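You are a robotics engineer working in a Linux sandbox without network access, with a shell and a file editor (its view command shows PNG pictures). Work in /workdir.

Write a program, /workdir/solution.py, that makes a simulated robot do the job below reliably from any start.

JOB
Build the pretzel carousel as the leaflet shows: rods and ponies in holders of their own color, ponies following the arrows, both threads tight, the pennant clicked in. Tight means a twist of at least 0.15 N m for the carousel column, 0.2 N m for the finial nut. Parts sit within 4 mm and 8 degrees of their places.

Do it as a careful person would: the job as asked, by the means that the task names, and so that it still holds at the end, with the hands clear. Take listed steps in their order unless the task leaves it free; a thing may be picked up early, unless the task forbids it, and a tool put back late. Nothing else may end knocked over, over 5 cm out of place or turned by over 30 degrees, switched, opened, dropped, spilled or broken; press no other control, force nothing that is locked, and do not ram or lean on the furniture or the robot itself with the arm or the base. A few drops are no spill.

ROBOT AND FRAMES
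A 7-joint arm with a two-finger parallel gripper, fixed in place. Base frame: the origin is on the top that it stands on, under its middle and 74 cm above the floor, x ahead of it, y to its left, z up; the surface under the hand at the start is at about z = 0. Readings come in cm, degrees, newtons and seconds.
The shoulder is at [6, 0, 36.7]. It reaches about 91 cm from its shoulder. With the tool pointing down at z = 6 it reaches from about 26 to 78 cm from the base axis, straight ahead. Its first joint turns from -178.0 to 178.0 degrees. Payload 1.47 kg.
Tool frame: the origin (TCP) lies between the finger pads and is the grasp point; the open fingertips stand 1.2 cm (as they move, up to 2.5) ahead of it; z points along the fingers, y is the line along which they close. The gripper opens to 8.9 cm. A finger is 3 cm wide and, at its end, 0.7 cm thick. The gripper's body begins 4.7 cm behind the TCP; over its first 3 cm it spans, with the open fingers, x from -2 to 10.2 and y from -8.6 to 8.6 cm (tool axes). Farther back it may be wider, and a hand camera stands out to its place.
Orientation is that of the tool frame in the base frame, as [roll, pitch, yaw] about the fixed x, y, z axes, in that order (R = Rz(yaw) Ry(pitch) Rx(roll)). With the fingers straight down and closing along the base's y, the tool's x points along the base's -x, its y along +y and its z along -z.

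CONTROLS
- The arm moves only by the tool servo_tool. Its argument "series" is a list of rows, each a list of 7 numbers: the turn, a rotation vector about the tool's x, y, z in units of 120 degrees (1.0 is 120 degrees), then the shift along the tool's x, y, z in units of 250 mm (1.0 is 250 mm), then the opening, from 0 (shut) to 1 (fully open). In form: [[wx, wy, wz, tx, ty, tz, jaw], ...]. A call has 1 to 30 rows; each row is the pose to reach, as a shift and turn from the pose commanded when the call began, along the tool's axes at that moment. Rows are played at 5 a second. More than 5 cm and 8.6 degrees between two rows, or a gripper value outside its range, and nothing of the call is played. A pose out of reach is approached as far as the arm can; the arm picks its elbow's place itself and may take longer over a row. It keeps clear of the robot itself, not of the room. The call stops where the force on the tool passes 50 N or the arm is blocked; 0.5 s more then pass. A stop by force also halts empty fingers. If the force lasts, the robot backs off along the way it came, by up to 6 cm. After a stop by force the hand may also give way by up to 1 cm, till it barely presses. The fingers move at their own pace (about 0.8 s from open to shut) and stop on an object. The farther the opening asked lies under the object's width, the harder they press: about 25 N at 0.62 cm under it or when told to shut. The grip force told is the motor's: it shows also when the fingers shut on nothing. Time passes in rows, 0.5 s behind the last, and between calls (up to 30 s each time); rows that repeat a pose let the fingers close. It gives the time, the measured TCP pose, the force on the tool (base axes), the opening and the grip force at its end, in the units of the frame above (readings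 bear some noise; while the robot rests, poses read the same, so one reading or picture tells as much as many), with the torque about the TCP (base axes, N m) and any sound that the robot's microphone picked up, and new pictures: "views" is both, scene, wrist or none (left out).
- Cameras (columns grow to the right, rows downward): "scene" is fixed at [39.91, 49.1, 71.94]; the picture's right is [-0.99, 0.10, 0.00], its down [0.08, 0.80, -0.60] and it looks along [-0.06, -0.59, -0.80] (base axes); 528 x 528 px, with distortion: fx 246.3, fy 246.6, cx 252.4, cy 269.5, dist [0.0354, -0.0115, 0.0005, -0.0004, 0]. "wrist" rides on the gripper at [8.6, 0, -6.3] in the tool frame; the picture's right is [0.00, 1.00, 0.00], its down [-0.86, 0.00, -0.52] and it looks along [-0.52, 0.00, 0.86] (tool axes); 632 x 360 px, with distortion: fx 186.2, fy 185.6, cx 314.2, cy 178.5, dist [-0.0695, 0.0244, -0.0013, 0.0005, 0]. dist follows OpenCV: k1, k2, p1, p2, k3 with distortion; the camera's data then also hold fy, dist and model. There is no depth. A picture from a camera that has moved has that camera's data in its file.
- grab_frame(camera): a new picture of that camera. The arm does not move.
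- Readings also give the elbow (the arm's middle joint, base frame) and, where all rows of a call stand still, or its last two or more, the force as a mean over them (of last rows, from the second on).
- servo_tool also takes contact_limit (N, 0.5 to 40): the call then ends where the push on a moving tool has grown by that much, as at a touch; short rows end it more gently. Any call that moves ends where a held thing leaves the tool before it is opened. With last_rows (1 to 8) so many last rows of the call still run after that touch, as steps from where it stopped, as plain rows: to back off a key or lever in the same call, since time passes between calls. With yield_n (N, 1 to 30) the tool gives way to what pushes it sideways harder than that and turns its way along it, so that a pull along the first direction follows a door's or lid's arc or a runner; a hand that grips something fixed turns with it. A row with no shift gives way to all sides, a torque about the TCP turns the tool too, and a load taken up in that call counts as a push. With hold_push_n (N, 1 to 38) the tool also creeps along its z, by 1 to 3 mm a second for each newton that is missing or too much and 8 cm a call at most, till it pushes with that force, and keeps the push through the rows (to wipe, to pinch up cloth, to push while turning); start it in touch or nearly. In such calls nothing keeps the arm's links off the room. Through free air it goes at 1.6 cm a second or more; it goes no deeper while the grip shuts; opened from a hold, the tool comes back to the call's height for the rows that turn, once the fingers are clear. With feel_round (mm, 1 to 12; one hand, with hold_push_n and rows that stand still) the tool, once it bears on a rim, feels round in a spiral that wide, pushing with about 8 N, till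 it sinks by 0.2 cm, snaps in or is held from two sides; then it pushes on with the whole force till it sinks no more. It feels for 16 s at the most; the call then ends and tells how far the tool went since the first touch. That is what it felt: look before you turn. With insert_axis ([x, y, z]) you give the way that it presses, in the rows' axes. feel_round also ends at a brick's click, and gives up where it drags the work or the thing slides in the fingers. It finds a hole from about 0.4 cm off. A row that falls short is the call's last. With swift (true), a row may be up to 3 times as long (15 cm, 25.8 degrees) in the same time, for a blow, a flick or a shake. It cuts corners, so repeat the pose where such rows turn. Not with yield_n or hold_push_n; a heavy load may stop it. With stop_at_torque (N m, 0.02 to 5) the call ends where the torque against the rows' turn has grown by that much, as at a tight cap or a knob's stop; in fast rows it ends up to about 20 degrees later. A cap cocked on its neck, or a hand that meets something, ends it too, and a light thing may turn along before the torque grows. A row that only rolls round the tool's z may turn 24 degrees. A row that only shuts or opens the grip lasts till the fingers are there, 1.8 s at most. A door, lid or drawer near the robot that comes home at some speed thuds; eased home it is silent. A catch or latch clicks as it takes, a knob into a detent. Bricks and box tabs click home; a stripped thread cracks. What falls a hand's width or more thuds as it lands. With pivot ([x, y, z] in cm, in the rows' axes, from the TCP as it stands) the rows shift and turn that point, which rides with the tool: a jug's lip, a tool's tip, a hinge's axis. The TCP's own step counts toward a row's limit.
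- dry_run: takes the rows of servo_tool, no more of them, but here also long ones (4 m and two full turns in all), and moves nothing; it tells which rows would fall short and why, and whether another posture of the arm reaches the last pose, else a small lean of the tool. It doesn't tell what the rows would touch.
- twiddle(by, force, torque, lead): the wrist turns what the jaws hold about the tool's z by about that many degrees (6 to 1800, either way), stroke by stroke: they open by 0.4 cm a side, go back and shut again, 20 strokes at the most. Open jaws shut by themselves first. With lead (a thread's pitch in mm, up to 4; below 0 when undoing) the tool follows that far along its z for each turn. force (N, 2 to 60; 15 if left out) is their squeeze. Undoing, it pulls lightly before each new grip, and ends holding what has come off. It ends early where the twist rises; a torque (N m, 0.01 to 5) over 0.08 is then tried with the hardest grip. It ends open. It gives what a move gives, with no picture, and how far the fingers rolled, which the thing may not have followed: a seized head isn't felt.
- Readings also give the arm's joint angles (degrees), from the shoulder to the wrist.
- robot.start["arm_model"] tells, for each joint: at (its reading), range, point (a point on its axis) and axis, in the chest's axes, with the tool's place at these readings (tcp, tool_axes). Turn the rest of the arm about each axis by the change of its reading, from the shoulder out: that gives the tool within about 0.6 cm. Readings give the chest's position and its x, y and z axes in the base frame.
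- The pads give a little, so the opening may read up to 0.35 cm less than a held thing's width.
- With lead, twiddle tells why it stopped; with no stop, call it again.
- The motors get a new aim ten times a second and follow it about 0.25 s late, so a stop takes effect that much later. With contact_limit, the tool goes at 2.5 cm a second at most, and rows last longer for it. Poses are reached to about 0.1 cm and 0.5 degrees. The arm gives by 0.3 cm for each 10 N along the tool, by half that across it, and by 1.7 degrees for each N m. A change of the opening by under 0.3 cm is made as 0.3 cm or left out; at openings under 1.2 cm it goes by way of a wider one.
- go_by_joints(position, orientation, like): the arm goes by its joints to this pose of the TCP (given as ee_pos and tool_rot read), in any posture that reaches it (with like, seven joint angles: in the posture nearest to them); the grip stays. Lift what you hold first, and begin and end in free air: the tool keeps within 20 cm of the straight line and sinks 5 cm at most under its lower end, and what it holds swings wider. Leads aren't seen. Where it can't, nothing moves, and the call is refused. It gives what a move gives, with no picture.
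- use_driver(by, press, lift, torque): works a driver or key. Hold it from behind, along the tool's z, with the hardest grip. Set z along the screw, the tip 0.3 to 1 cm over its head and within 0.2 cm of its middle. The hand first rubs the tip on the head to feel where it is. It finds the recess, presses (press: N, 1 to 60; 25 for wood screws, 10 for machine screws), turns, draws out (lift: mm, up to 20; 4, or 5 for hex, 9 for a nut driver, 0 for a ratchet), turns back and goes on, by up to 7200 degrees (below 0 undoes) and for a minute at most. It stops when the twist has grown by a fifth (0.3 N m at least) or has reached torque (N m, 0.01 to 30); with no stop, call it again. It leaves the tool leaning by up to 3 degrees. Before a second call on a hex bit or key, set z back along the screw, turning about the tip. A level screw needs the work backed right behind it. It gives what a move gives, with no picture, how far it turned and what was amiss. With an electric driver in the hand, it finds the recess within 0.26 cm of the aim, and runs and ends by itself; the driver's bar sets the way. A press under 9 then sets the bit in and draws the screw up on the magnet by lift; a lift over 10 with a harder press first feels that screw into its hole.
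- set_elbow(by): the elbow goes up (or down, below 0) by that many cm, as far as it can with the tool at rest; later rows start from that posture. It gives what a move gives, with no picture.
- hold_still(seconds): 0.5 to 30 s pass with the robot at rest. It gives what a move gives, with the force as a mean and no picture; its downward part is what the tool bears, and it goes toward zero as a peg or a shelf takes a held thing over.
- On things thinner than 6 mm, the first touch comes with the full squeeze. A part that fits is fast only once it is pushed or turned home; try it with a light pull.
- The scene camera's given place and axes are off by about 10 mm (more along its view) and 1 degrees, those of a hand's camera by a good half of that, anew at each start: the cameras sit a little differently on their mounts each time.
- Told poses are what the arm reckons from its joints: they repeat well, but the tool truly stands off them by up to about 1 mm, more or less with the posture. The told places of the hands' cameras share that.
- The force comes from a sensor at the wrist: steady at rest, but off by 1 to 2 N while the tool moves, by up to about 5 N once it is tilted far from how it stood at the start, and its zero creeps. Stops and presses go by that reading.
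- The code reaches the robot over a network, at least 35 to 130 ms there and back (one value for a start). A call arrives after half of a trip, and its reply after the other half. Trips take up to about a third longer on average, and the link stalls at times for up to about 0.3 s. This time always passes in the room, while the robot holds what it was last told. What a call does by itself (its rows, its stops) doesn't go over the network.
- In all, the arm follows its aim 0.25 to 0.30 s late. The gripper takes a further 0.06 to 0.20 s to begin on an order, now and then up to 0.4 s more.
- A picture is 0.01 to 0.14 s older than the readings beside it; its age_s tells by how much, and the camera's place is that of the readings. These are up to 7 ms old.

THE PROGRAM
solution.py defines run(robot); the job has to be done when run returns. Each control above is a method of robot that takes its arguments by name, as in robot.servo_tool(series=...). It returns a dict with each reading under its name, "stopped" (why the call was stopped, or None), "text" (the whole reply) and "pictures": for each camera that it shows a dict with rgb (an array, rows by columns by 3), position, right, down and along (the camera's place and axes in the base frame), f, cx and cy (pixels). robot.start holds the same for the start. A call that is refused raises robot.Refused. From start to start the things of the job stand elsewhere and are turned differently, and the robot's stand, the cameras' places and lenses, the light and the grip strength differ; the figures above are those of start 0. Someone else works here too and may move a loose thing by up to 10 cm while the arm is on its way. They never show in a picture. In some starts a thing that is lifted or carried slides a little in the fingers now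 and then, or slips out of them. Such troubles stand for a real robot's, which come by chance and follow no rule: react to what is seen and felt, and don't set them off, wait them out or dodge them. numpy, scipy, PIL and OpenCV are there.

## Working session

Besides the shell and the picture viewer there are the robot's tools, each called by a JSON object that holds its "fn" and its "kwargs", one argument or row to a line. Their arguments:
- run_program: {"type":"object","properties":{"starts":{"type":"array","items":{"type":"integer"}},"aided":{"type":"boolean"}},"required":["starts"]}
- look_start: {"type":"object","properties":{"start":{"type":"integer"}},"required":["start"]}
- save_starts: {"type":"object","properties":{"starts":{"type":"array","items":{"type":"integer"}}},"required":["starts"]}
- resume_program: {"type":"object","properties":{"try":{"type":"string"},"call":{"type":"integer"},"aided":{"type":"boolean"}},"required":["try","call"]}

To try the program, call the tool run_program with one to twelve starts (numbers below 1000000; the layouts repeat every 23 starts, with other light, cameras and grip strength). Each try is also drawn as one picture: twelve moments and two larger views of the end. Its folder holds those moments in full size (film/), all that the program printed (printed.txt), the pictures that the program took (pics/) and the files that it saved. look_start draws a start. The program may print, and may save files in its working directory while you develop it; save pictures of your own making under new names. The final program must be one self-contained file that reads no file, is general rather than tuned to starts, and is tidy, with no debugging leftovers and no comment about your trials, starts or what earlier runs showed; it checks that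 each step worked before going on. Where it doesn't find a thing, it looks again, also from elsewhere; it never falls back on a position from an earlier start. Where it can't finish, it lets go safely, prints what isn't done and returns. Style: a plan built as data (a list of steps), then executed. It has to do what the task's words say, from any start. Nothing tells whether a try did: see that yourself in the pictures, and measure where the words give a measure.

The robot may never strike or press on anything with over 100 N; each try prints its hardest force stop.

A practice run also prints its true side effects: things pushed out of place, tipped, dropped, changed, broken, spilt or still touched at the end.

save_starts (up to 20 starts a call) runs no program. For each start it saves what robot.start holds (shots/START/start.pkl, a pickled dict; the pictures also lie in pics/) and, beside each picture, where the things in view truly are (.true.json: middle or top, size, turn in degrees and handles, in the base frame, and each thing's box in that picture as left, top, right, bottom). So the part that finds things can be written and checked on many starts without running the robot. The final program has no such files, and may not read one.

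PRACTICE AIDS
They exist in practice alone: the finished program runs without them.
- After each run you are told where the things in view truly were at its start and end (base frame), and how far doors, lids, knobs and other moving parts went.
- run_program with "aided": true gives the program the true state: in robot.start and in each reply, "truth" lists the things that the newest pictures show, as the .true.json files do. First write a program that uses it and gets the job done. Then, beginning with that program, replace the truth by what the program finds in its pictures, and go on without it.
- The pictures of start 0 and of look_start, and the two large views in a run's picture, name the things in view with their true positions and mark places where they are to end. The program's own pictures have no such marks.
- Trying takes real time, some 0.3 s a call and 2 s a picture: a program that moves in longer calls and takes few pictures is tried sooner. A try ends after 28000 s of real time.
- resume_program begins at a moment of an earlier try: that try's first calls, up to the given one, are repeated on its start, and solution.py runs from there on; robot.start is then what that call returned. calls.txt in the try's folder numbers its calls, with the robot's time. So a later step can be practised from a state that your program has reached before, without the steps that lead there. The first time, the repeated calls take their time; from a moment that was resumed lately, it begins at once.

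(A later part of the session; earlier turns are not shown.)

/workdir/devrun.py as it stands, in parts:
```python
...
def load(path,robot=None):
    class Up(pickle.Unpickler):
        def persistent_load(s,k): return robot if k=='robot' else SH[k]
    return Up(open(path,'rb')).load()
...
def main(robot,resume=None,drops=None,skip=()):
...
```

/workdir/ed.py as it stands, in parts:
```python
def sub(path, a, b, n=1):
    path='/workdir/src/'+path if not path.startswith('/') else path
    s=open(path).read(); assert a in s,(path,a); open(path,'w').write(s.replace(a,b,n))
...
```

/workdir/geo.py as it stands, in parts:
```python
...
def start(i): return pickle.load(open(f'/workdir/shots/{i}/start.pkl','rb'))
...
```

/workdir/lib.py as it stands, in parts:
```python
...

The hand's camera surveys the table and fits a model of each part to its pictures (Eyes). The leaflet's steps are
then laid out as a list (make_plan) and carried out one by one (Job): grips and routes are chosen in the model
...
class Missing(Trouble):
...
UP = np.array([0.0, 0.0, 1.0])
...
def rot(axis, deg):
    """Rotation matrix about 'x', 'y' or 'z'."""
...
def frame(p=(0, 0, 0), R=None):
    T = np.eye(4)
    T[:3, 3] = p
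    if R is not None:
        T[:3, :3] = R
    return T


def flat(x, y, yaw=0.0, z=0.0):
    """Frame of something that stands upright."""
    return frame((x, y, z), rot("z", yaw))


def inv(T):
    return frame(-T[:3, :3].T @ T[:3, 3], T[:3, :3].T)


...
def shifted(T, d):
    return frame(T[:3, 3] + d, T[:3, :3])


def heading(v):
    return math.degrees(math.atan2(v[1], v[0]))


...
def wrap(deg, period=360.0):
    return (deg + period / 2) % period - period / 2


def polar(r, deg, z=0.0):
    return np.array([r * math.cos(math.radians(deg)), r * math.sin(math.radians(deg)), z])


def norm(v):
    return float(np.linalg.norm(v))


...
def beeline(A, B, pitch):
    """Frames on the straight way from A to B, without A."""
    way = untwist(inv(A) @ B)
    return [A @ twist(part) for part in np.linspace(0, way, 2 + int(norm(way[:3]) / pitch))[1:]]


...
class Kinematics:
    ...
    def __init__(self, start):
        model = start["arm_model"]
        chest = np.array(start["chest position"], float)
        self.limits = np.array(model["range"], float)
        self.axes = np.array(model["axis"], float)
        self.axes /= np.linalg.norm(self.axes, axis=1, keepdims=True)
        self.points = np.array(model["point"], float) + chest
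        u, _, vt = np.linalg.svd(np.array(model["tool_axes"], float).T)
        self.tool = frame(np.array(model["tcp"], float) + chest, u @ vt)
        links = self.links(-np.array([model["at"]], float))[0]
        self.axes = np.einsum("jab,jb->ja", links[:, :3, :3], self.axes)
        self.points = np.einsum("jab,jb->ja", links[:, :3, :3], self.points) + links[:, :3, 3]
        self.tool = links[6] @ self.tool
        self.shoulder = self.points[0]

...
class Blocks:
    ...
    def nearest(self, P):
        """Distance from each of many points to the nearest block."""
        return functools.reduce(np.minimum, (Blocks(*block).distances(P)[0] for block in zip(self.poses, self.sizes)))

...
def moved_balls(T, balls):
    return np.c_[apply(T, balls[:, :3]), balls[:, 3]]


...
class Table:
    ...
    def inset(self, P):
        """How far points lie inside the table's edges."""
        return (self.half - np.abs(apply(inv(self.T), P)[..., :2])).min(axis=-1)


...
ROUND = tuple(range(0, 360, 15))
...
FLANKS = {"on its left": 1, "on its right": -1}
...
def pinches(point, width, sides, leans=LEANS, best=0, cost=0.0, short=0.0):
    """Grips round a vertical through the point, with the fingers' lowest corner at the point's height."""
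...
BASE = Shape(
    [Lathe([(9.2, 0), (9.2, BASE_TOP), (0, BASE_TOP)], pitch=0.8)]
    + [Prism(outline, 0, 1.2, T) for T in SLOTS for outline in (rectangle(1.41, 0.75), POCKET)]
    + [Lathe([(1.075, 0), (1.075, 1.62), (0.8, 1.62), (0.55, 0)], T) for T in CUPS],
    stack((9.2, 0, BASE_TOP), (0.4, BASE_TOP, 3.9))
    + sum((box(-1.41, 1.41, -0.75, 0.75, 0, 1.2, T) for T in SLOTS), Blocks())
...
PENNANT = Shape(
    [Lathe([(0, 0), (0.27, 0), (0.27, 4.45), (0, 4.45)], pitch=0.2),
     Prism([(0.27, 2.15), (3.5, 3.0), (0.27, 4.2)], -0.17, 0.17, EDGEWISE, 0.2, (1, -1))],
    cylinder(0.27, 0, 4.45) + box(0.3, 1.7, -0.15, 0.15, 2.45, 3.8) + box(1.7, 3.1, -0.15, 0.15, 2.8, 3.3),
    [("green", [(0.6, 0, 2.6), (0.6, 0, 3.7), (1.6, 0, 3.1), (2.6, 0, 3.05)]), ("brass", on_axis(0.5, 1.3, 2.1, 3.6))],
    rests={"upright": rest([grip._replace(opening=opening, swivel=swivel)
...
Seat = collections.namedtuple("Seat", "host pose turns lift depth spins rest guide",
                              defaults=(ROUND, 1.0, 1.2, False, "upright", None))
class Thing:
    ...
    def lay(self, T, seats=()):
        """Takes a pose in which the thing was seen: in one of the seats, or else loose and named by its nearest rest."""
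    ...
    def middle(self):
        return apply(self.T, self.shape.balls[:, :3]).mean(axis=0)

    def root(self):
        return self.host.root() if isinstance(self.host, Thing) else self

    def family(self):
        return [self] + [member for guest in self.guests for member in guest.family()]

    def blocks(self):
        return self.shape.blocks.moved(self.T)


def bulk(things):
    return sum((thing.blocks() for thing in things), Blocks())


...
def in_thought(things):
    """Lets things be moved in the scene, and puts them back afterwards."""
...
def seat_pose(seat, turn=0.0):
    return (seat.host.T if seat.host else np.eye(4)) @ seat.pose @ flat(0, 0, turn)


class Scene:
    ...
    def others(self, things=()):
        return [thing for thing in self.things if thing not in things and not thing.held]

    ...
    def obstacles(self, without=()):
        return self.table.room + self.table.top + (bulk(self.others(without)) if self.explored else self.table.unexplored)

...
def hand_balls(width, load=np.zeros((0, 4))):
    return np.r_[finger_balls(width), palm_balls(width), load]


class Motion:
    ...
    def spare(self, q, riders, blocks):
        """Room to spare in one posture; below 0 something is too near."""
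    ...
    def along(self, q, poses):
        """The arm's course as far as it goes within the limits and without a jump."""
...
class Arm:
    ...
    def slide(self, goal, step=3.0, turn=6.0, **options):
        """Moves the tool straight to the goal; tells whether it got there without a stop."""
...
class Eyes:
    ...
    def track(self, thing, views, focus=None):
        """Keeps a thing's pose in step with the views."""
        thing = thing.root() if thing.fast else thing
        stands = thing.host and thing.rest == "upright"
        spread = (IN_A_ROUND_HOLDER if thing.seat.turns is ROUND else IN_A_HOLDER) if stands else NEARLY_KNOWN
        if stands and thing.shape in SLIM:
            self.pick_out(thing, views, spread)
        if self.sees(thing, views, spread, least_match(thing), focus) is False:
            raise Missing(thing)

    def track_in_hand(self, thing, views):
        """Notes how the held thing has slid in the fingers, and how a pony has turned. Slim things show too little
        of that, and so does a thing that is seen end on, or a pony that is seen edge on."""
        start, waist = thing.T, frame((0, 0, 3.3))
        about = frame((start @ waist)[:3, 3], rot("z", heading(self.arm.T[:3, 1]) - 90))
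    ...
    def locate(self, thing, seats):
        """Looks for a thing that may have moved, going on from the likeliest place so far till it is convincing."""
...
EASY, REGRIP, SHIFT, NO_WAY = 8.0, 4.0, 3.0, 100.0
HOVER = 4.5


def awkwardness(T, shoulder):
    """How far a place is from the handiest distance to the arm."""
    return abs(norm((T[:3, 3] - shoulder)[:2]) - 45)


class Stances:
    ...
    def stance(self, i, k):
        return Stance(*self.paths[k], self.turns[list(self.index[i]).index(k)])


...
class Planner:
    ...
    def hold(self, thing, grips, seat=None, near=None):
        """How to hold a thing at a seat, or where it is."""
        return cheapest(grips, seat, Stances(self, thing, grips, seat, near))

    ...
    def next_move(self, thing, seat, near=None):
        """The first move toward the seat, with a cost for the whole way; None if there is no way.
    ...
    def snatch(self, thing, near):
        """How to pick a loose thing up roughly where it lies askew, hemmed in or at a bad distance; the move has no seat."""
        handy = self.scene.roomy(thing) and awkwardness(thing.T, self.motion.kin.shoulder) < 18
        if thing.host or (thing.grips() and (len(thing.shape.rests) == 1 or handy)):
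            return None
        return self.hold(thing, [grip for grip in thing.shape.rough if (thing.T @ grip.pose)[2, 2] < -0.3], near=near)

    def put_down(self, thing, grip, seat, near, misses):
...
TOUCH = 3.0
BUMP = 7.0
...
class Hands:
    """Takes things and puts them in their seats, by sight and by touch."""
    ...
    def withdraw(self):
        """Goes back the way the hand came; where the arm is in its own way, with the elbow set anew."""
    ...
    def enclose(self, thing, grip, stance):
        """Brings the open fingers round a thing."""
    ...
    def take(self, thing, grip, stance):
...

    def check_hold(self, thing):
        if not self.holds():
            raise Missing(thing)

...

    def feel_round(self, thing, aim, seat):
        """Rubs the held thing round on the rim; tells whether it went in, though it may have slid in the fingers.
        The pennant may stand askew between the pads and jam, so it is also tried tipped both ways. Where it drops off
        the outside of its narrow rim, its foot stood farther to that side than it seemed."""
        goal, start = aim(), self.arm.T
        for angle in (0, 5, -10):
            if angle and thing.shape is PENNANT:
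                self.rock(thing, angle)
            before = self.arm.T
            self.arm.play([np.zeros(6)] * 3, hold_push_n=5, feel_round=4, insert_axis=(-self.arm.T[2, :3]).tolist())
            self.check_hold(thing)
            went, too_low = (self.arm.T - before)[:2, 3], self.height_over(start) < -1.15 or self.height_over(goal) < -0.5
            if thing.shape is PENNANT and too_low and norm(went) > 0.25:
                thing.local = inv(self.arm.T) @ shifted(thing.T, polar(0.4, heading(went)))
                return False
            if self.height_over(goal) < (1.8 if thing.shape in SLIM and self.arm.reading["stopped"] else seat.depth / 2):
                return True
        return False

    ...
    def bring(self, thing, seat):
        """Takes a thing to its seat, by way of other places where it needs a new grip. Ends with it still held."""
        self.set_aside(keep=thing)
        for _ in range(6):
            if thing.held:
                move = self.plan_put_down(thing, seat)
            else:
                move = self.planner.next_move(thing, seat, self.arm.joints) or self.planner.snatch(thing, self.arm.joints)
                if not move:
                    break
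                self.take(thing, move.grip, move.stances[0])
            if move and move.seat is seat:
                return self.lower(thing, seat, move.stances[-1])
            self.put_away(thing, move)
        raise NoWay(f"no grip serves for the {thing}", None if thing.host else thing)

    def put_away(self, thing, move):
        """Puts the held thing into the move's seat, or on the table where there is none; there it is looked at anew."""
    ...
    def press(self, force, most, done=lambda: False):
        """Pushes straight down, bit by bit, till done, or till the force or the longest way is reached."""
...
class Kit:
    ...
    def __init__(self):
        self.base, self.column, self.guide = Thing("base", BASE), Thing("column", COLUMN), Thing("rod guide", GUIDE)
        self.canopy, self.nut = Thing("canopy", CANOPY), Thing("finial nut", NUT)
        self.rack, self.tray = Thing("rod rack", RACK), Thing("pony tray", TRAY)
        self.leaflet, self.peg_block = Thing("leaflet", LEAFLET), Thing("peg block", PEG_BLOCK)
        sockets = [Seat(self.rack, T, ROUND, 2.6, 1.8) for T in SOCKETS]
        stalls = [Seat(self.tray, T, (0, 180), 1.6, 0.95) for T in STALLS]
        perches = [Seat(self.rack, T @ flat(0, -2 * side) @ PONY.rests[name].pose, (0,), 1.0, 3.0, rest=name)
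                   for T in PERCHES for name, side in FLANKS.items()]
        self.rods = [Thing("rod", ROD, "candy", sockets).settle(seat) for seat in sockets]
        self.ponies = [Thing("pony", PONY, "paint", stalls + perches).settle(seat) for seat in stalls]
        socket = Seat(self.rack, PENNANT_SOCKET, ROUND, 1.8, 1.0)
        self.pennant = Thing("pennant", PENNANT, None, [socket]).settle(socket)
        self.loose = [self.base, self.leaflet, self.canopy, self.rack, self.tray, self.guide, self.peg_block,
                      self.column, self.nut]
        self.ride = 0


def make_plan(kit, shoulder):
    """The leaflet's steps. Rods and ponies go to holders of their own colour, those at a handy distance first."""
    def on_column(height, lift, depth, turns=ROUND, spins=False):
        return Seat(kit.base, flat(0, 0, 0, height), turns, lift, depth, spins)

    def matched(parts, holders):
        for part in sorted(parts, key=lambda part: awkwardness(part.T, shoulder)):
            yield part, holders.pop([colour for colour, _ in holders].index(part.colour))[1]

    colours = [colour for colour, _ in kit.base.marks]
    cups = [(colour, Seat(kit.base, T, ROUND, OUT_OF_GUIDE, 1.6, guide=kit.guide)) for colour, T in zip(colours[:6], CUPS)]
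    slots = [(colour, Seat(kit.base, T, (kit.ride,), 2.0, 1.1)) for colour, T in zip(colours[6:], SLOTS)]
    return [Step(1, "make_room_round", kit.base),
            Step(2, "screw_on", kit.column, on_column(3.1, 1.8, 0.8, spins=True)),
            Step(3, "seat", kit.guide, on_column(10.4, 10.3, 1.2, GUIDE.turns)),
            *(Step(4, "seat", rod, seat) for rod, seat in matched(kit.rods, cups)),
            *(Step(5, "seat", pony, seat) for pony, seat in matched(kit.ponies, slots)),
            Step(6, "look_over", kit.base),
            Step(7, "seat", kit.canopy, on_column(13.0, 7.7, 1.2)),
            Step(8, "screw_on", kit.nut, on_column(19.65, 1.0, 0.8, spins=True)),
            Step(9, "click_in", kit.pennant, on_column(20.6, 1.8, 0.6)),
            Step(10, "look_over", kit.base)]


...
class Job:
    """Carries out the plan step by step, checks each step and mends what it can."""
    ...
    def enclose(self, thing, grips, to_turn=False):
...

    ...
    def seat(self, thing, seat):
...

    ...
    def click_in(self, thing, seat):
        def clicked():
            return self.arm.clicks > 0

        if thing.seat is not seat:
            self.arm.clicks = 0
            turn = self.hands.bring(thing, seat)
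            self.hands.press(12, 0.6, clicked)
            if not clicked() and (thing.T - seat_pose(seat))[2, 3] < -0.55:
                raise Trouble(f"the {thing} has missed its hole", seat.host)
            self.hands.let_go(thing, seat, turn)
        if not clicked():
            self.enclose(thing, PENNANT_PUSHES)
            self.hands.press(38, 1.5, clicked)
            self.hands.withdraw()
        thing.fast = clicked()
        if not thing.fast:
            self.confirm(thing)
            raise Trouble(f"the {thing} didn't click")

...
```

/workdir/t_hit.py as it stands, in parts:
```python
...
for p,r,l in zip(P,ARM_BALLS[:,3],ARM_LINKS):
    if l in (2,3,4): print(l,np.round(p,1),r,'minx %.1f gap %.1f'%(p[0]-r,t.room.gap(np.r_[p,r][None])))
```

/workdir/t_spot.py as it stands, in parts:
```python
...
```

```bash
cd /workdir && sed -n 1,125p src/f_shapes.py; python3 t_spot.py 067:1080 48.2,12.8,0.3 1415 1440 7 280
```

```text
# ---------------------------------------------------------------- the kit's shapes (cm, z up from each part's foot)

ROUND = tuple(range(0, 360, 15))
LEANS = (-45, -30, -15, 0, 15, 30, 45)
FLANKS = {"on its left": 1, "on its right": -1}
EDGEWISE = frame(R=rot("x", 90))

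# 'swivel' is the yaw by which the shutting fingers turn the thing, 'brush' how far they may have to edge other things aside.
Grip = collections.namedtuple("Grip", "pose width opening cost swivel brush", defaults=(0.0, 0.0, 0.0))
Rest = collections.namedtuple("Rest", "pose grips")


def pinches(point, width, sides, leans=LEANS, best=0, cost=0.0, short=0.0):
    """Grips round a vertical through the point, with the fingers' lowest corner at the point's height."""
    grips = []
    for side, lean in itertools.product(sides, leans):
        corner = 1.2 * np.clip(lean / 35, -1, 1)
        offset = polar(short * np.sign(lean), side, (1.5 - abs(corner)) * abs(math.sin(math.radians(lean))))
        pose = hand_pose(point + offset, side, lean) @ frame((-corner, 0, -tip_reach(width)))
        grips.append(Grip(pose, width, round(width + 1.2, 1), cost + (abs(lean - best) / 30) ** 2))
    return grips


def snatches(contacts, middle, width, closing, angles, cost=0.0):
    """Rough grips from all round the y axis of the turn 'closing', with the fingertips just past the points of contact."""
    grips = []
    for angle, flip, depth, brush in itertools.product(angles, (0, 180), (0, 0.25, 0.9), (0, 0.3)):
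        R = closing @ rot("y", angle) @ rot("z", flip)
        place = (*(middle @ R)[:2], (contacts @ R)[:, 2].max() + depth - tip_reach(width))
        grips.append(Grip(frame(R @ place, R), width, round(width + 1.2 - 1.7 * brush, 1),
                          cost + 0.5 / (depth + 0.25) + 8 * brush, brush=brush))
    return grips


def edge_snatches(profile):
    """Rough grips on the rim of a flat thing in the x-z plane, wherever the pads meet two points that face each other."""
    rim = np.insert(np.linspace(profile, np.roll(profile, -1, axis=0), 8).reshape(-1, 2), 1, 0, axis=1)
    grips = []
    for angle, offset in itertools.product(range(0, 180, 10), np.arange(-7, 7, 0.6)):
        closing = rot("y", angle) @ rot("z", 90)
        _, along, across = (rim @ closing).T
        swept, pressed = (np.abs(across - offset) < half for half in (1.75, 1.25))
        low, high = along[swept].min(initial=9), along[swept].max(initial=-9)
        pairs = itertools.product(*(np.flatnonzero(pressed & (np.abs(along - end) < 0.05)) for end in (low, high)))
        skew, pair = min(((abs(across[i] - across[j]), [i, j]) for i, j in pairs), default=(9, None))
        if skew < 0.27 * (high - low) and high - low > 1.5:
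            grips += snatches(rim[pair], closing @ (0, (low + high) / 2, offset), round(high - low, 1), closing,
                              (70, 90, 110, 250, 270, 290), 1 + 10 * skew / (high - low))
    return grips


def rest(grips, pose=np.eye(4)):
    """A way to lie on the table; the grips are given as it lies there."""
    return Rest(pose, [grip._replace(pose=inv(pose) @ grip.pose) for grip in grips])


def on_its_side(height, tilt=90.0):
    return frame((0, 0, height), rot("y", tilt))


def on_its_flank(height, side):
    return frame((0, 0, height), rot("x", -90 * side))


class Shape:
    """solids give the outline, blocks the bulk, spots the colours seen from afar and body those seen from close by;
    turns are the yaws that leave it the same. The jaws shut by 'squeeze' under its width: a little for what is brittle.
    The rough grips serve to pick it up however it has fallen."""

    def __init__(self, solids, blocks, spots, turns=(0,), rests=None, squeeze=FULL_OPENING, body=None, rough=()):
        self.solids, self.blocks, self.turns, self.squeeze = solids, blocks, turns, squeeze
        self.spots, self.body = ([(colour, np.array(P, float)) for colour, P in groups] for groups in (spots, body or spots))
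        self.rests = rests or {"upright": rest([])}
        self.rough = rough or [grip for way in self.rests.values() for grip in way.grips]
        self.balls = blocks.balls()


def stack(*tiers):
    return sum((cylinder(*tier) for tier in tiers), Blocks())


def on_axis(*heights):
    return [(0, 0, z) for z in heights]


BASE_TOP = 2.6
SLOTS = [flat(0, 0, 60 * k) @ flat(7.44, 0, 90, BASE_TOP) for k in range(6)]
CUPS = [flat(0, 0, 60 * k + 30) @ flat(4.01, 0, 0, BASE_TOP) for k in range(6)]
ARROWS = [flat(0, 0, 60 * k + 30) @ flat(7.85, 0, 90, BASE_TOP) for k in range(6)]
POCKET = rectangle(1.05, 0.39)[::-1]
SLOT_RIM = [(x, y, 1.2) for x in (-0.9, 0, 0.9) for y in (-0.55, 0.55)]
CUP_RIM = ring(0.9, 1.6, 6)

BASE = Shape(
    [Lathe([(9.2, 0), (9.2, BASE_TOP), (0, BASE_TOP)], pitch=0.8)]
    + [Prism(outline, 0, 1.2, T) for T in SLOTS for outline in (rectangle(1.41, 0.75), POCKET)]
    + [Lathe([(1.075, 0), (1.075, 1.62), (0.8, 1.62), (0.55, 0)], T) for T in CUPS],
    stack((9.2, 0, BASE_TOP), (0.4, BASE_TOP, 3.9))
    + sum((box(-1.41, 1.41, -0.75, 0.75, 0, 1.2, T) for T in SLOTS), Blocks())
    + sum((cylinder(1.075, 0, 1.62, T) for T in CUPS), Blocks()),
    [("brown", np.r_[ring(1.8, BASE_TOP, 6), ring(6.3, BASE_TOP, 6, 30), ring(8.5, BASE_TOP, 12, 15)]),
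     ("paint", np.concatenate([apply(T, SLOT_RIM[::5]) for T in SLOTS])),
     ("candy", np.concatenate([apply(T, CUP_RIM[::3]) for T in CUPS]))],
    turns=range(0, 360, 60),
    rests={"upright": rest(pinches((0, 0, 2.8), 0.8, ROUND))})

COLUMN = Shape(
    [Lathe([(0, 0), (1.47, 0), (1.47, 1.6), (1.12, 1.6), (1.12, 7.8), (0.8, 7.8), (0.8, 14), (0.39, 14),
            (0.39, 17.1), (0, 17.1)])],
    stack((1.47, 0, 1.6), (1.12, 1.6, 7.8), (0.8, 7.8, 14), (0.39, 14, 17.1)),
    [("brass", [(0, y, 0.8) for y in (-0.8, 0, 0.8)]), ("candy", [(0, y, z) for y in (-0.6, 0.6) for z in (2.5, 4, 5.5, 7)]),
     ("white", on_axis(9, 10.5, 12, 13.3))],
    turns=ROUND,
    rests={"lying": rest([grip for along, width, cost in ((6, 2.2, 0), (3.6, 2.2, 1), (10.1, 1.6, 2))
                          for grip in pinches((along, 0, 0.25), width, (0, 180), cost=cost)], on_its_side(1.47, 93)),
           "upright": rest(pinches((0, 0, 11.3), 1.6, ROUND) + pinches((0, 0, 5.2), 2.2, ROUND, (-45, 45), cost=0.5))})

GUIDE_HOLES = ring(4, 0, 6, 30)
OUT_OF_GUIDE = 9.3

GUIDE = Shape(
    [Lathe([(0.85, 0), (5.5, 0), (5.5, 0.5), (1.39, 0.5), (1.39, 2), (0.85, 2), (0.85, 0)])]
    + [Lathe([(2, 0.5), (0.95, 0.5), (0.95, 0), (2, 0)], frame(p)) for p in GUIDE_HOLES],
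    stack((5.5, 0, 0.5), (1.39, 0.5, 2)),
    [("brass", np.r_[ring(2.2, 0.5, 6), ring(4.4, 0.5, 6), ring(4.9, 0.5, 12, 15)]), ("table", GUIDE_HOLES)],
10
```

View /workdir/v/a.png

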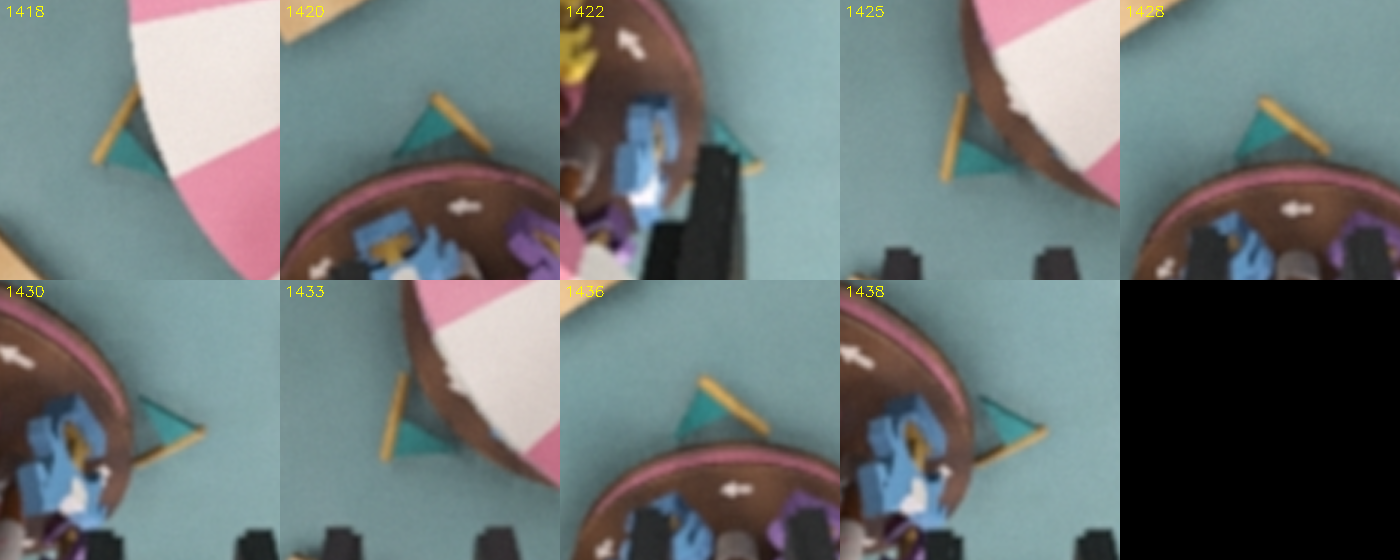

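```bash
cd /workdir && for f in $(grep -l "^not done" runs/0{4,5,6}*/printed.txt); do d=$(dirname $f); l=$(grep -v "^done\|^not done" $f | tail -1 | cut -c1-70); echo "$d | $l | $(grep -h '   locate' $d/log.txt 2>/dev/null | tail -1 | cut -c1-110) $(ls $d | grep ^job | tail -1)"; done; cat src/k_mover.py | sed -n 1,140p; grep -n "def hand_pose" -A6 src/*.py; grep -n "def tip_reach" -A22 src/d_body.py
```

```text
runs/040_start10 | seat the purple pony: no grip serves for the purple pony |    locate purple pony 6 conv 0.61 tilt 65 | at [69.9, 44.3, 2.6] err [-0.05 -0.09 -0.13] tilt 68 job1073.pkl
runs/040_start20 | seat the blue pony: the arm was stopped on its way: the force on the t |    locate blue pony 7 conv 0.28 tilt 117 | at [40.6, -40.8, 5.6] err [-35.51  93.61  -2.52] tilt 0 job1058.pkl
runs/041_start240 | screw on the finial nut: the finial nut is not where it was |    locate finial nut 4 conv 0.34 tilt 60  job0651.pkl
runs/044_start1013 | screw on the column: the column is not where it was |  
runs/046_start1025 | seat the blue pony: no grip serves for the blue pony |  
runs/046_start1034 | seat the purple pony: the purple pony is not where it was |  
runs/047_start1031 | click in the pennant: the pennant is not where it was |    locate pennant 8 conv 0.44 tilt 93  job0694.pkl
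runs/047_start1034 | seat the blue pony: the fingers don't get round the blue pony |    locate blue pony 6 conv 0.72 tilt 1 | at [21.9, -28.1, 4.0] err [ 0.03 -0.07 -0.08] tilt 0 job0802.pkl
runs/050_start1012 | screw on the column: no grip serves for the column |    locate column 3 conv 0.94 tilt 93 | at [26.6, 29.7, 1.1] err [ 0.02 -0.01 -0.08] tilt 93 job0356.pkl
runs/050_start1016 | click in the pennant: no grip serves for the pennant |    locate pennant 6 conv 0.79 tilt 84  job0309.pkl
runs/050_start1022 | click in the pennant: no grip serves for the pennant |    locate pennant 3 conv 0.89 tilt 90  job0268.pkl
runs/050_start1031 | click in the pennant: no grip serves for the pennant |    locate column 3 conv 0.71 tilt 0 | at [11.1, 41.1, 8.6] err [-0.07 -0.01 -0.05] tilt 0 job0148.pkl
runs/051_start2318 | seat the white rod: no grip serves for the white rod |    locate white rod 4 conv 0.52 tilt 90 | at [40.6, -5.3, 8.8] err [11.17 -6.82 -8.08] tilt 0 job0750.pkl
runs/059_start1036 | seat the pink rod: the pink rod is not where it was |    locate pink rod 4 conv 0.37 tilt 4 | at [40.4, 10.0, 8.8] err [-2.9   3.19  0.5 ] tilt 0 job0992.pkl
runs/059_start1040 | seat the white rod: no grip serves for the white rod |    locate white rod 8 conv 0.64 tilt 89 | at [35.0, 35.4, 8.8] err [ 11.37 -20.06  -8.14] tilt 0 job1131.pkl
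runs/059_start1042 | seat the pink rod: the pink rod is not where it was |    locate pink rod 4 conv 0.21 tilt 20 | at [19.9, -31.9, 8.8] err [4.77 0.53 2.6 ] tilt 0 job1308.pkl
runs/059_start2312 | seat the pink rod: no grip serves for the pink rod |    locate pink rod 4 conv 0.36 tilt 2 | at [31.1, -29.3, 8.8] err [-0.2  -0.02  0.02] tilt 0 job0919.pkl
runs/059_start2317 | seat the pink rod: the pink rod is not where it was |    locate pink rod 4 conv 0.41 tilt 1 | at [42.3, 15.0, 8.8] err [ 0.06 -0.11  0.  ] tilt 0 job1342.pkl
runs/059_start2322 | seat the white rod: no grip serves for the white rod |    locate white rod 7 conv 0.58 tilt 85 | at [43.2, 9.5, 8.8] err [ 15.13 -12.37  -8.49] tilt 0 job1343.pkl
runs/060_start1053 | given up: Trouble('not found: pony tray') |  
runs/065_start1031 | click in the pennant: the pennant is not where it was |    locate pennant 7 conv 0.35 tilt 86  job1004.pkl
runs/067_start1080 | click in the pennant: no grip serves for the pennant |  
# ---------------------------------------------------------------- travel

CRUISE = 15.0
ESCAPES = 150
STEADY = 4.5


def lowest(T, balls):
    return (apply(T, balls[:, :3])[:, 2] - balls[:, 3]).min()


class Mover:
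    """Takes the hand and its load through free air, over all loose things where it can."""

    def __init__(self, arm, motion, scene):
        self.arm, self.motion, self.scene = arm, motion, scene

    def riders(self):
        loads = [moved_balls(load.local, load.shape.balls) for load in self.arm.guests]
        return np.concatenate([hand_balls(round(self.arm.width, 1))] + loads)

    def fits(self, posture):
        return self.motion.spare(posture, padded(self.riders(), TRAVEL_MARGIN), self.scene.obstacles()) > 0.3

    def stops(self, goal, posture, escapes):
        """The postures to pass before the given one, or None where there is no way."""
        here, riders, blocks = self.arm.joints, self.riders(), self.scene.obstacles()
        floor = box(-200, 200, -200, 200, -1, min(CRUISE, lowest(self.arm.T, riders), lowest(goal, riders)) - TRAVEL_MARGIN)
        attempts = [(blocks + floor, 0), (blocks, 0)] + [(blocks, escapes)] * bool(escapes)
        route = next(filter(None, (self.motion.route(here, posture, riders, blocks, *terms) for terms in attempts)), None)
        return route and [q for a, b in zip([here] + route, route) for q in self.motion.legs(a, b)][:-1]

    def go(self, goal, posture, escapes=ESCAPES):
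        """Tells whether there was a way. Where the arm takes another posture than planned, the rest is planned anew."""
        for _ in range(6):
            stops = self.stops(goal, posture, escapes)
            if stops is None:
                break
            if all(self.swing(q) for q in stops):
                self.swing(posture, goal)
                return True
        return False

    def go_to_any(self, places, escapes=0):
        """Goes to the first of the places (tool pose, posture) that is free and has a way; tells whether one had."""
        free = (place for place in places if self.fits(place[1]))
        return any(self.go(*place, escapes) for place in itertools.islice(free, 4))

    def approach(self, halt, goal, contact_limit):
        """Slides the tool to a halt on its way to the goal, provided the arm stays clear all the way. Near a singularity
        the elbow may swing unforeseen; there the tool goes bit by bit, and the arm's course is worked out anew each time."""
        poses, blocks = beeline(self.arm.asked, halt, 0.4), self.scene.obstacles()
        while poses:
            Q = np.array([q for q, _ in self.motion.course(self.arm.joints, poses + beeline(halt, goal, 0.4))])
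            if self.motion.arm_gaps(Q, blocks).min() < 0.5:
                raise Trouble("the arm would swing out too far")
            count = len(poses) if self.motion.kin.dexterity(Q) > STEADY else min(5, len(poses))
            self.arm.slide(poses[count - 1], contact_limit=contact_limit)
            poses = [] if self.arm.reading["stopped"] else poses[count:]

    def retreat(self):
        """Raises the hand well clear, as far as the arm readily can."""
        poses = [shifted(self.arm.T, z * UP) for z in range(2, 15, 2)]
        self.go_to_any(list(zip(poses, self.motion.along(self.arm.joints, poses)))[::-1])

    def swing(self, posture, goal=None, halvings=3):
        """Goes to a posture by the joints, in two halves where the robot refuses; tells whether it took that posture."""
        try:
            self.arm.swing(self.motion.kin.forward(posture)[0] if goal is None else goal, posture)
        except Trouble:
            if not halvings:
                raise
            self.swing((self.arm.joints + posture) / 2, None, halvings - 1)
            self.swing(posture, goal, halvings - 1)
        if self.arm.reading["stopped"]:
            raise Trouble(f"the arm was stopped on its way: {self.arm.reading['stopped']}")
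        return np.abs(self.arm.joints - posture).max() < 25


src/a_kin.py:82:def hand_pose(p, side, lean=0.0):
src/a_kin.py-83-    """Tool frame at p. The camera stands toward the heading 'side'; lean > 0 tips the hand toward it."""
src/a_kin.py-84-    return frame(p, rot("z", side) @ rot("y", lean) @ np.diag([1.0, -1.0, -1.0]))
src/a_kin.py-85-
src/a_kin.py-86-
src/a_kin.py-87-# ---------------------------------------------------------------- kinematics
src/a_kin.py-88-
21:def tip_reach(width):
22-    """How far the fingertips stand ahead of the TCP at this opening."""
23-    return math.sqrt(5.5 ** 2 - (width / 2 - 0.9) ** 2) - 2.99
24-
25-
26-def string(a, b, radius, pitch):
27-    """Balls from a to b."""
28-    a, b = np.asarray(a, float), np.asarray(b, float)
29-    P = np.linspace(a, b, max(2, math.ceil(norm(b - a) / pitch) + 1))
30-    return np.c_[P, np.full(len(P), radius)]
31-
32-
33-def moved_balls(T, balls):
34-    return np.c_[apply(T, balls[:, :3]), balls[:, 3]]
35-
36-
37-def knuckle(width):
38-    """Where a finger is hinged, and the elbow of the link that carries it (y, z in the tool frame)."""
39-    hinge = np.array([width / 2 + 2.6, tip_reach(width) - 6.1])
40-    root = np.array([3.5, -9.1])
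41-    along = (hinge - root) / 5.5
42-    return hinge, root + 4.5 * along + 2.15 * np.array([along[1], -along[0]]), root
43-
```

```bash
cd /workdir && cat > e1.py <<'EOF'
from ed import sub
sub('l_eyes.py','''        """Keeps a thing's pose in step with the views."""
        thing = thing.root() if thing.fast else thing
        stands = thing.host and thing.rest == "upright"
''','''        """Keeps a thing's pose in step with the views. How far away the pennant stands, its socket tells better."""
        thing = thing.root() if thing.fast else thing
        stands, before = thing.host and thing.rest == "upright", thing.local
''')
sub('l_eyes.py','''            raise Missing(thing)

    def track_in_hand''','''            raise Missing(thing)
        if stands and thing.shape is PENNANT:
            sight = np.cross(UP, views[0].T[:3, 0]) @ thing.host.T[:3, :3]
            thing.local = shifted(thing.local, ((before - thing.local)[:3, 3] @ sight) * sight)

    def track_in_hand''')
sub('m_plan.py','''        """How to pick a loose thing up roughly where it lies askew, hemmed in or at a bad distance; the move has no seat."""
''','''        """How to pick a loose thing up roughly where it lies askew, hemmed in or at a bad distance, or else to drag it."""
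''')
sub('m_plan.py','''        return self.hold(thing, [grip for grip in thing.shape.rough if (thing.T @ grip.pose)[2, 2] < -0.3], near=near)
''','''        grips = [grip for grip in thing.shape.rough if (thing.T @ grip.pose)[2, 2] < -0.3]
        return self.hold(thing, grips, near=near) or self.drag(thing, near)

    def drag(self, thing, near):
        """How to put the shut fingertips on a thing that lies on the table; the move's seat is the best place to draw it to."""
        balls = moved_balls(thing.T, thing.shape.balls)
        *centre, radius = min(balls, key=lambda ball: norm(ball[:3] - thing.middle()))
        grips = [grip._replace(pose=inv(thing.T) @ grip.pose, opening=0, brush=0.3)
                 for grip in pinches(centre + (radius + 0.3) * UP, 0, ROUND)]
        move = None if thing.seat else self.hold(thing, grips, near=near)
        if not move:
            return None
        (tool, _, clear), posture, _ = move.stances[0]
        posture, table = list(self.motion.along(posture, beeline(clear, tool, 1.2)))[-1], self.scene.table
        around, places = table.room + bulk(self.scene.others([thing])), []
        for way in ROUND:
            shifts = [polar(length, way) for length in range(1, LONGEST_DRAG)]
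            for shift, q in zip(shifts, self.motion.along(posture, [shifted(tool, shift) for shift in shifts])):
                T = shifted(thing.T, shift)
                gap = around.gap(moved_balls(T, thing.shape.balls))
                if min(gap, self.motion.spare(q, hand_balls(0), around)) < 0:
                    break
                places.append((min(gap, table.inset(T[None, :3, 3])[0] / 2) - awkwardness(T, self.motion.kin.shoulder) / 8, T))
        return move._replace(seat=Seat(None, max(places, key=first)[1])) if places else None
''')
sub('m_plan.py','HOVER = 4.5\n','HOVER = 4.5\nLONGEST_DRAG = 9\n')
sub('n_hands.py','''                if not move:
                    break
''','''                if not move:
                    break
                if not move.grip.width:
                    self.drag(thing, move)
                    continue
''')
sub('n_hands.py','''    def check_hold(self, thing):''','''    def drag(self, thing, move):
        """Draws a thing along the table under the shut fingertips, and looks at it anew."""
        stroke = (move.seat.pose - thing.T)[:3, 3]
        self.enclose(thing, move.grip, move.stances[0])
        self.press(TOUCH + 1, 1.5)
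        self.arm.slide(shifted(self.arm.asked, stroke), 0.5, contact_limit=2 * BUMP)
        self.way_back.insert(0, self.arm.T[:3, 3] + 1.5 * UP)
        thing.lay(shifted(thing.T, stroke))
        self.withdraw()
        self.eyes.locate(thing, [])

    def check_hold(self, thing):''')
sub('n_hands.py','''    def feel_round(self, thing, aim, seat):''','''    def reckon_aside(self, thing, distance, toward):
        """Notes that the held thing stands farther to one side than it seemed."""
        thing.local = inv(self.arm.T) @ shifted(thing.T, polar(distance, heading(toward)))

    def feel_round(self, thing, aim, seat):''')
sub('n_hands.py','''it is also tried tipped both ways. Where it drops off
        the outside of its narrow rim, its foot stood farther to that side than it seemed."""''','''it is also tried tipped both ways; it may also
        drop off the outside of its narrow rim."""''')
sub('n_hands.py','''                thing.local = inv(self.arm.T) @ shifted(thing.T, polar(0.4, heading(went)))
''','''                self.reckon_aside(thing, 0.4, went)
''')
sub('q_job.py','''            self.hands.press(12, 0.6, clicked)
            if not clicked() and (thing.T - seat_pose(seat))[2, 3] < -0.55:
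''','''            unpressed = self.arm.force
            self.hands.press(12, 0.6, clicked)
            if not clicked() and (thing.T - seat_pose(seat))[2, 3] < -0.55:
                down_the_slope = (self.arm.force - unpressed)[:2]
                self.hands.reckon_aside(thing, 0.8 * (norm(down_the_slope) > 2), down_the_slope)
''')
EOF
python3 e1.py && sh mk.sh && grep -n "def along" -A22 src/i_motion.py; grep -n "def spare" -A12 src/i_motion.py; grep -n "def inset" -A5 src/e_table.py;  grep -n "def beeline" -A6 src/*.py
cat > t_drag.py <<'EOF'
import devrun,sys,time
from lib import *
rng=np.random.default_rng(1)
for p in sys.argv[1:]:
    j=devrun.load(p); t=j.kit.pennant; b=j.kit.base; step=[s for s in j.plan if s.thing is t][0]
    def test(tag):
        t0=time.time(); j.motion.caution=1.0
        m=j.planner.next_move(t,step.seat,j.arm.joints); k='direct'
        if not m: m=j.planner.snatch(t,j.arm.joints); k='NONE' if not m else 'rough' if m.grip.width else 'drag'
        x=''
        if k=='drag':
            s=(m.seat.pose-t.T)[:3,3]; tool=m.stances[0].path[0]
            with in_thought([t]):
                t.lay(m.seat.pose); m2=j.planner.next_move(t,step.seat,j.arm.joints); m3=m2 or j.planner.snatch(t,j.arm.joints)
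            x='stroke %.0f rel %.0f lean %.0f -> %s'%(norm(s),wrap(heading(s)-heading(t.middle()-b.T[:3,3])),np.degrees(np.arccos(-tool[2,2])),'direct' if m2 else 'NONE' if not m3 else 'rough' if m3.grip.width else 'drag')
        print(tag,k,x,'%.1fs'%(time.time()-t0),flush=True)
    if not t.host: test('as is %s r=%.1f seat %s'%(t.middle().round(1),norm((t.middle()-b.T[:3,3])[:2]),bool(t.seat))); continue
    for a in range(0,360,30):
        R=flat(0,0,rng.uniform(0,360))@PENNANT.rests[rng.choice(list(FLANKS))].pose
        for r in np.arange(16,5,-.1):
            T=shifted(R,b.T[:3,3]*(1,1,0)+polar(r,a))
            if b.blocks().gap(moved_balls(T,PENNANT.balls))<0.05: break
        if j.scene.obstacles([t]).gap(moved_balls(shifted(T,.1*UP),PENNANT.balls))<-.1: continue
        t.lay(T); test('%d'%a)
EOF
ls runs/065_start1034 | grep ^job | tail -3;  ls runs/065_start1066 | grep ^job | tail -3
```

```text
144:    def along(self, q, poses):
145-        """The arm's course as far as it goes within the limits and without a jump."""
146-        for posture, reached in self.course(q, poses):
147-            if not (reached and self.within_limits(posture[None])[0]) or np.abs(posture - q).max() > JUMP:
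148-                return
149-            q = posture
150-            yield q
151-
152-
59:    def spare(self, q, riders, blocks):
60-        """Room to spare in one posture; below 0 something is too near."""
61-        links = self.kin.links(q[None])[0]
62-        arm = np.c_[arm_centres(links), ARM_BALLS[:, 3]]
63-        riders = moved_balls(links[6] @ self.kin.tool, riders)
64-        trunk, outer = arm[ARM_LINKS <= 2], np.r_[arm[ARM_LINKS == 5], riders[::3]]
65-        own = (np.linalg.norm(trunk[:, None, :3] - outer[:, :3], axis=2) - trunk[:, 3:] - outer[:, 3]).min()
66-        own = min(own - 1.0, self.fold(q[None])[0] - 0.5)
67-        return min(blocks.gap(padded(arm[ARM_LINKS > 0], ARM_MARGIN * max(self.caution, 0.8))), blocks.gap(riders), own)
68-
69-    def swing(self, a, b):
70-        """Postures on the way from a to b, close enough to miss nothing between them."""
71-        n = math.ceil(np.abs(b - a) @ (0.8, 0.8, 0.5, 0.6, 0.35, 0.35, 0.15) / 1.5) + 1
48:    def inset(self, P):
49-        """How far points lie inside the table's edges."""
50-        return (self.half - np.abs(apply(inv(self.T), P)[..., :2])).min(axis=-1)
51-
52-
src/a_kin.py:76:def beeline(A, B, pitch):
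src/a_kin.py-77-    """Frames on the straight way from A to B, without A."""
src/a_kin.py-78-    way = untwist(inv(A) @ B)
src/a_kin.py-79-    return [A @ twist(part) for part in np.linspace(0, way, 2 + int(norm(way[:3]) / pitch))[1:]]
src/a_kin.py-80-
src/a_kin.py-81-
src/a_kin.py-82-def hand_pose(p, side, lean=0.0):
job0816.pkl
job0851.pkl
job0923.pkl
job0563.pkl
job0600.pkl
job0629.pkl
```

```bash
cd /workdir && python3 - <<'EOF'
from ed import sub
sub('m_plan.py','list(self.motion.along(posture, beeline(clear, tool, 1.2)))[-1]','[posture, *self.motion.along(posture, beeline(clear, tool, 1.2))][-1]')
EOF
sh mk.sh; (python3 t_drag.py runs/065_start1034/job0851.pkl runs/065_start1066/job0600.pkl > /tmp/d1.txt 2>&1 &) ; python3 t_drag.py runs/050_start1016/job0309.pkl runs/050_start1022/job0268.pkl $(ls runs/065_start1029/job* | tail -2 | head -1); sleep 20; cat /tmp/d1.txt
```

```text
as is [ 17.4 -17.    1.4] r=19.9 seat True direct  1.6s
as is [39.7 13.5  0.3] r=12.2 seat False rough  7.8s
0 drag stroke 8 rel -43 lean 30 -> direct 4.3s
90 NONE  3.1s
120 rough  2.7s
150 NONE  2.9s
180 NONE  3.2s
210 NONE  3.2s
240 drag stroke 8 rel 86 lean 30 -> direct 3.8s
270 rough  2.8s
300 rough  2.8s
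330 rough  3.3s
0 rough  3.7s
30 drag stroke 8 rel -34 lean 30 -> direct 5.5s
60 direct  0.4s
90 NONE  3.5s
120 rough  3.6s
150 NONE  4.3s
180 NONE  5.0s
210 NONE  4.3s
240 drag stroke 8 rel 86 lean 30 -> direct 5.4s
270 drag stroke 3 rel 4 lean 30 -> drag 9.0s
300 drag stroke 7 rel -82 lean 30 -> direct 6.9s
330 drag stroke 8 rel -92 lean 30 -> direct 4.2s
0 direct  0.6s
30 drag stroke 8 rel 85 lean 30 -> direct 4.0s
```

```bash
cd /workdir && python3 - <<'EOF'
from ed import sub
sub('m_plan.py','''        balls = moved_balls(thing.T, thing.shape.balls)
        *centre, radius = min(balls, key=lambda ball: norm(ball[:3] - thing.middle()))
        grips = [grip._replace(pose=inv(thing.T) @ grip.pose, opening=0, brush=0.3)
                 for grip in pinches(centre + (radius + 0.3) * UP, 0, ROUND)]
''','''        table, balls = self.scene.table, moved_balls(thing.T, thing.shape.balls)
        around, P = table.room + bulk(self.scene.others([thing])), balls[:, :3]
        x, y, z, radius = balls[np.argmax(around.nearest(P) - 0.3 * ((P - thing.middle()) ** 2).sum(axis=1))]
        grips = [grip._replace(pose=inv(thing.T) @ flat(x, y, side, z + radius + 0.4) @ grip.pose)
                 for side in ROUND for grip in FINGERTIPS]
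''')
sub('m_plan.py','''        posture, table = [posture, *self.motion.along(posture, beeline(clear, tool, 1.2))][-1], self.scene.table
        around, places = table.room + bulk(self.scene.others([thing])), []
''','''        posture, places = [posture, *self.motion.along(posture, beeline(clear, tool, 1.2))][-1], []
''')
sub('m_plan.py','LONGEST_DRAG = 9\n','''LONGEST_DRAG = 9
FINGERTIPS = [grip._replace(pose=frame(R=rot("x", roll)) @ grip.pose, opening=0, brush=0.3)
              for roll in (0, 30, -30) for grip in pinches(np.zeros(3), 0, (0,), cost=abs(roll) / 30)]
''')
EOF
sh mk.sh; (python3 t_drag.py runs/065_start1034/job0851.pkl  > /tmp/d1.txt 2>&1 &) ; python3 t_drag.py runs/065_start1066/job0600.pkl; sleep 20; echo; cat /tmp/d1.txt
```

```text
0 rough  5.2s
30 drag stroke 5 rel 71 lean 30 -> direct 8.5s
60 drag stroke 4 rel -44 lean 33 -> rough 11.3s
90 drag stroke 8 rel 80 lean 30 -> direct 9.0s
120 drag stroke 7 rel 59 lean 30 -> direct 13.7s
150 drag stroke 8 rel -28 lean 30 -> direct 5.7s
180 drag stroke 8 rel -88 lean 30 -> direct 9.5s
210 drag stroke 5 rel 76 lean 30 -> direct 10.6s
240 drag stroke 8 rel 56 lean 30 -> direct 5.9s
270 rough  3.8s
300 rough  3.8s
330 rough  3.6s

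0 rough  5.0s
30 drag stroke 8 rel -34 lean 30 -> direct 7.7s
60 direct  1.0s
90 drag stroke 7 rel -25 lean 30 -> direct 7.7s
120 rough  5.0s
150 drag stroke 8 rel -58 lean 33 -> direct 14.7s
180 drag stroke 8 rel -88 lean 33 -> direct 9.3s
210 drag stroke 6 rel -74 lean 33 -> direct 4.8s
240 drag stroke 8 rel 86 lean 30 -> direct 4.7s
270 drag stroke 4 rel 4 lean 30 -> direct 9.5s
300 drag stroke 6 rel -52 lean 30 -> direct 9.5s
330 drag stroke 7 rel -62 lean 30 -> direct 5.8s
0 drag stroke 6 rel 7 lean 30 -> direct 8.7s
180 NONE  6.4s
210 drag stroke 8 rel -67 lean 30 -> direct 9.1s
240 direct  1.2s
270 direct  1.3s
300 drag stroke 7 rel -41 lean 30 -> direct 8.3s
330 NONE  6.8s
```

```bash
cd /workdir && cat sol_dev.py; cat > solution.py <<'EOF'
import sys; sys.path.insert(0,'/workdir')
import devrun, dev
from lib import *
def run(robot):
    rng=np.random.default_rng(int(abs(robot.start['pictures']['scene']['position'][0])*1000)); st={}
    ci=Job.click_in; lo=Hands.lower
    def click_in(job,thing,seat):
        h,pl,b=job.hands,job.planner,job.kit.base
        if not st.get('set'):
            st['set']=1
            m=pl.next_move(thing,seat,job.arm.joints); h.take(thing,m.grip,m.stances[0]); g=h.grip._replace(pose=inv(thing.local))
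            seats=[Seat(None,flat(*(b.T[:3,3]+polar(r,a))[:2])) for r in (12,13.5,15,17) for a in rng.permutation(np.arange(0,360,30))]
            seats=[s for s in seats if bulk(job.scene.others(b.family())).nearest(s.pose[None,:3,3])[0]>6 and job.scene.table.inset(s.pose[:3,3])>10]
            mv=next(filter(None,(pl.hold(thing,[g],s,job.arm.joints) for s in seats)))
            h.put_away(thing,mv)
            mv=pl.drag(thing,job.arm.joints); a=heading(b.T[:3,3]-thing.middle()); ar=bulk(job.scene.others([thing])); L=0
            for s in np.arange(.2,8,.2):
                d=polar(s,a)
                if ar.gap(moved_balls(shifted(thing.T,d),thing.shape.balls))<.1 or ar.gap(moved_balls(shifted(mv.stances[0].path[0],d),hand_balls(0)))<.3: break
                L=s
            dev.P('## DRAG IN',L,thing.middle().round(1),(thing.middle()+polar(L,a)).round(1))
            h.drag(thing,mv._replace(seat=Seat(None,shifted(thing.T,polar(L,a)))))
            mv=pl.drag(thing,job.arm.joints)
            dev.P('## DRAG OUT',thing.middle().round(1),'gap %.1f'%ar.gap(moved_balls(thing.T,thing.shape.balls)),mv and (thing.middle()+(mv.seat.pose-thing.T)[:3,3]).round(1))
            if mv: h.drag(thing,mv)
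            dev.P('## NOW',thing.middle().round(1))
        ci(job,thing,seat)
    def lower(h,thing,seat,stance):
        if thing.shape is PENNANT and seat.host and seat.host.shape is BASE and not st.get('off'):
            st['off']=1; d=rng.choice([-.9,.9]); dev.P('## OFFSET',d,polar(d,heading(stance.path[0][:3,0])).round(2))
            v=inv(stance.path[0])[:3,:3]@polar(d,heading(stance.path[0][:3,0])); thing.local=shifted(thing.local,v)
        return lo(h,thing,seat,stance)
    Job.click_in=click_in; Hands.lower=lower
    devrun.main(robot,skip=('rod','pony','rod guide','look_over'))
EOF
sed -n 40,62p src/p_kit.py
```

```text
import sys; sys.path.insert(0,'/workdir')
import devrun
def run(robot): devrun.main(robot)
    """The leaflet's steps. Rods and ponies go to holders of their own colour, those at a handy distance first."""
    def on_column(height, lift, depth, turns=ROUND, spins=False):
        return Seat(kit.base, flat(0, 0, 0, height), turns, lift, depth, spins)

    def matched(parts, holders):
        for part in sorted(parts, key=lambda part: awkwardness(part.T, shoulder)):
            yield part, holders.pop([colour for colour, _ in holders].index(part.colour))[1]

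    colours = [colour for colour, _ in kit.base.marks]
    cups = [(colour, Seat(kit.base, T, ROUND, OUT_OF_GUIDE, 1.6, guide=kit.guide)) for colour, T in zip(colours[:6], CUPS)]
    slots = [(colour, Seat(kit.base, T, (kit.ride,), 2.0, 1.1)) for colour, T in zip(colours[6:], SLOTS)]
    return [Step(1, "make_room_round", kit.base),
            Step(2, "screw_on", kit.column, on_column(3.1, 1.8, 0.8, spins=True)),
            Step(3, "seat", kit.guide, on_column(10.4, 10.3, 1.2, GUIDE.turns)),
            *(Step(4, "seat", rod, seat) for rod, seat in matched(kit.rods, cups)),
            *(Step(5, "seat", pony, seat) for pony, seat in matched(kit.ponies, slots)),
            Step(6, "look_over", kit.base),
            Step(7, "seat", kit.canopy, on_column(13.0, 7.7, 1.2)),
            Step(8, "screw_on", kit.nut, on_column(19.65, 1.0, 0.8, spins=True)),
            Step(9, "click_in", kit.pennant, on_column(20.6, 1.8, 0.6)),
            Step(10, "look_over", kit.base)]
```

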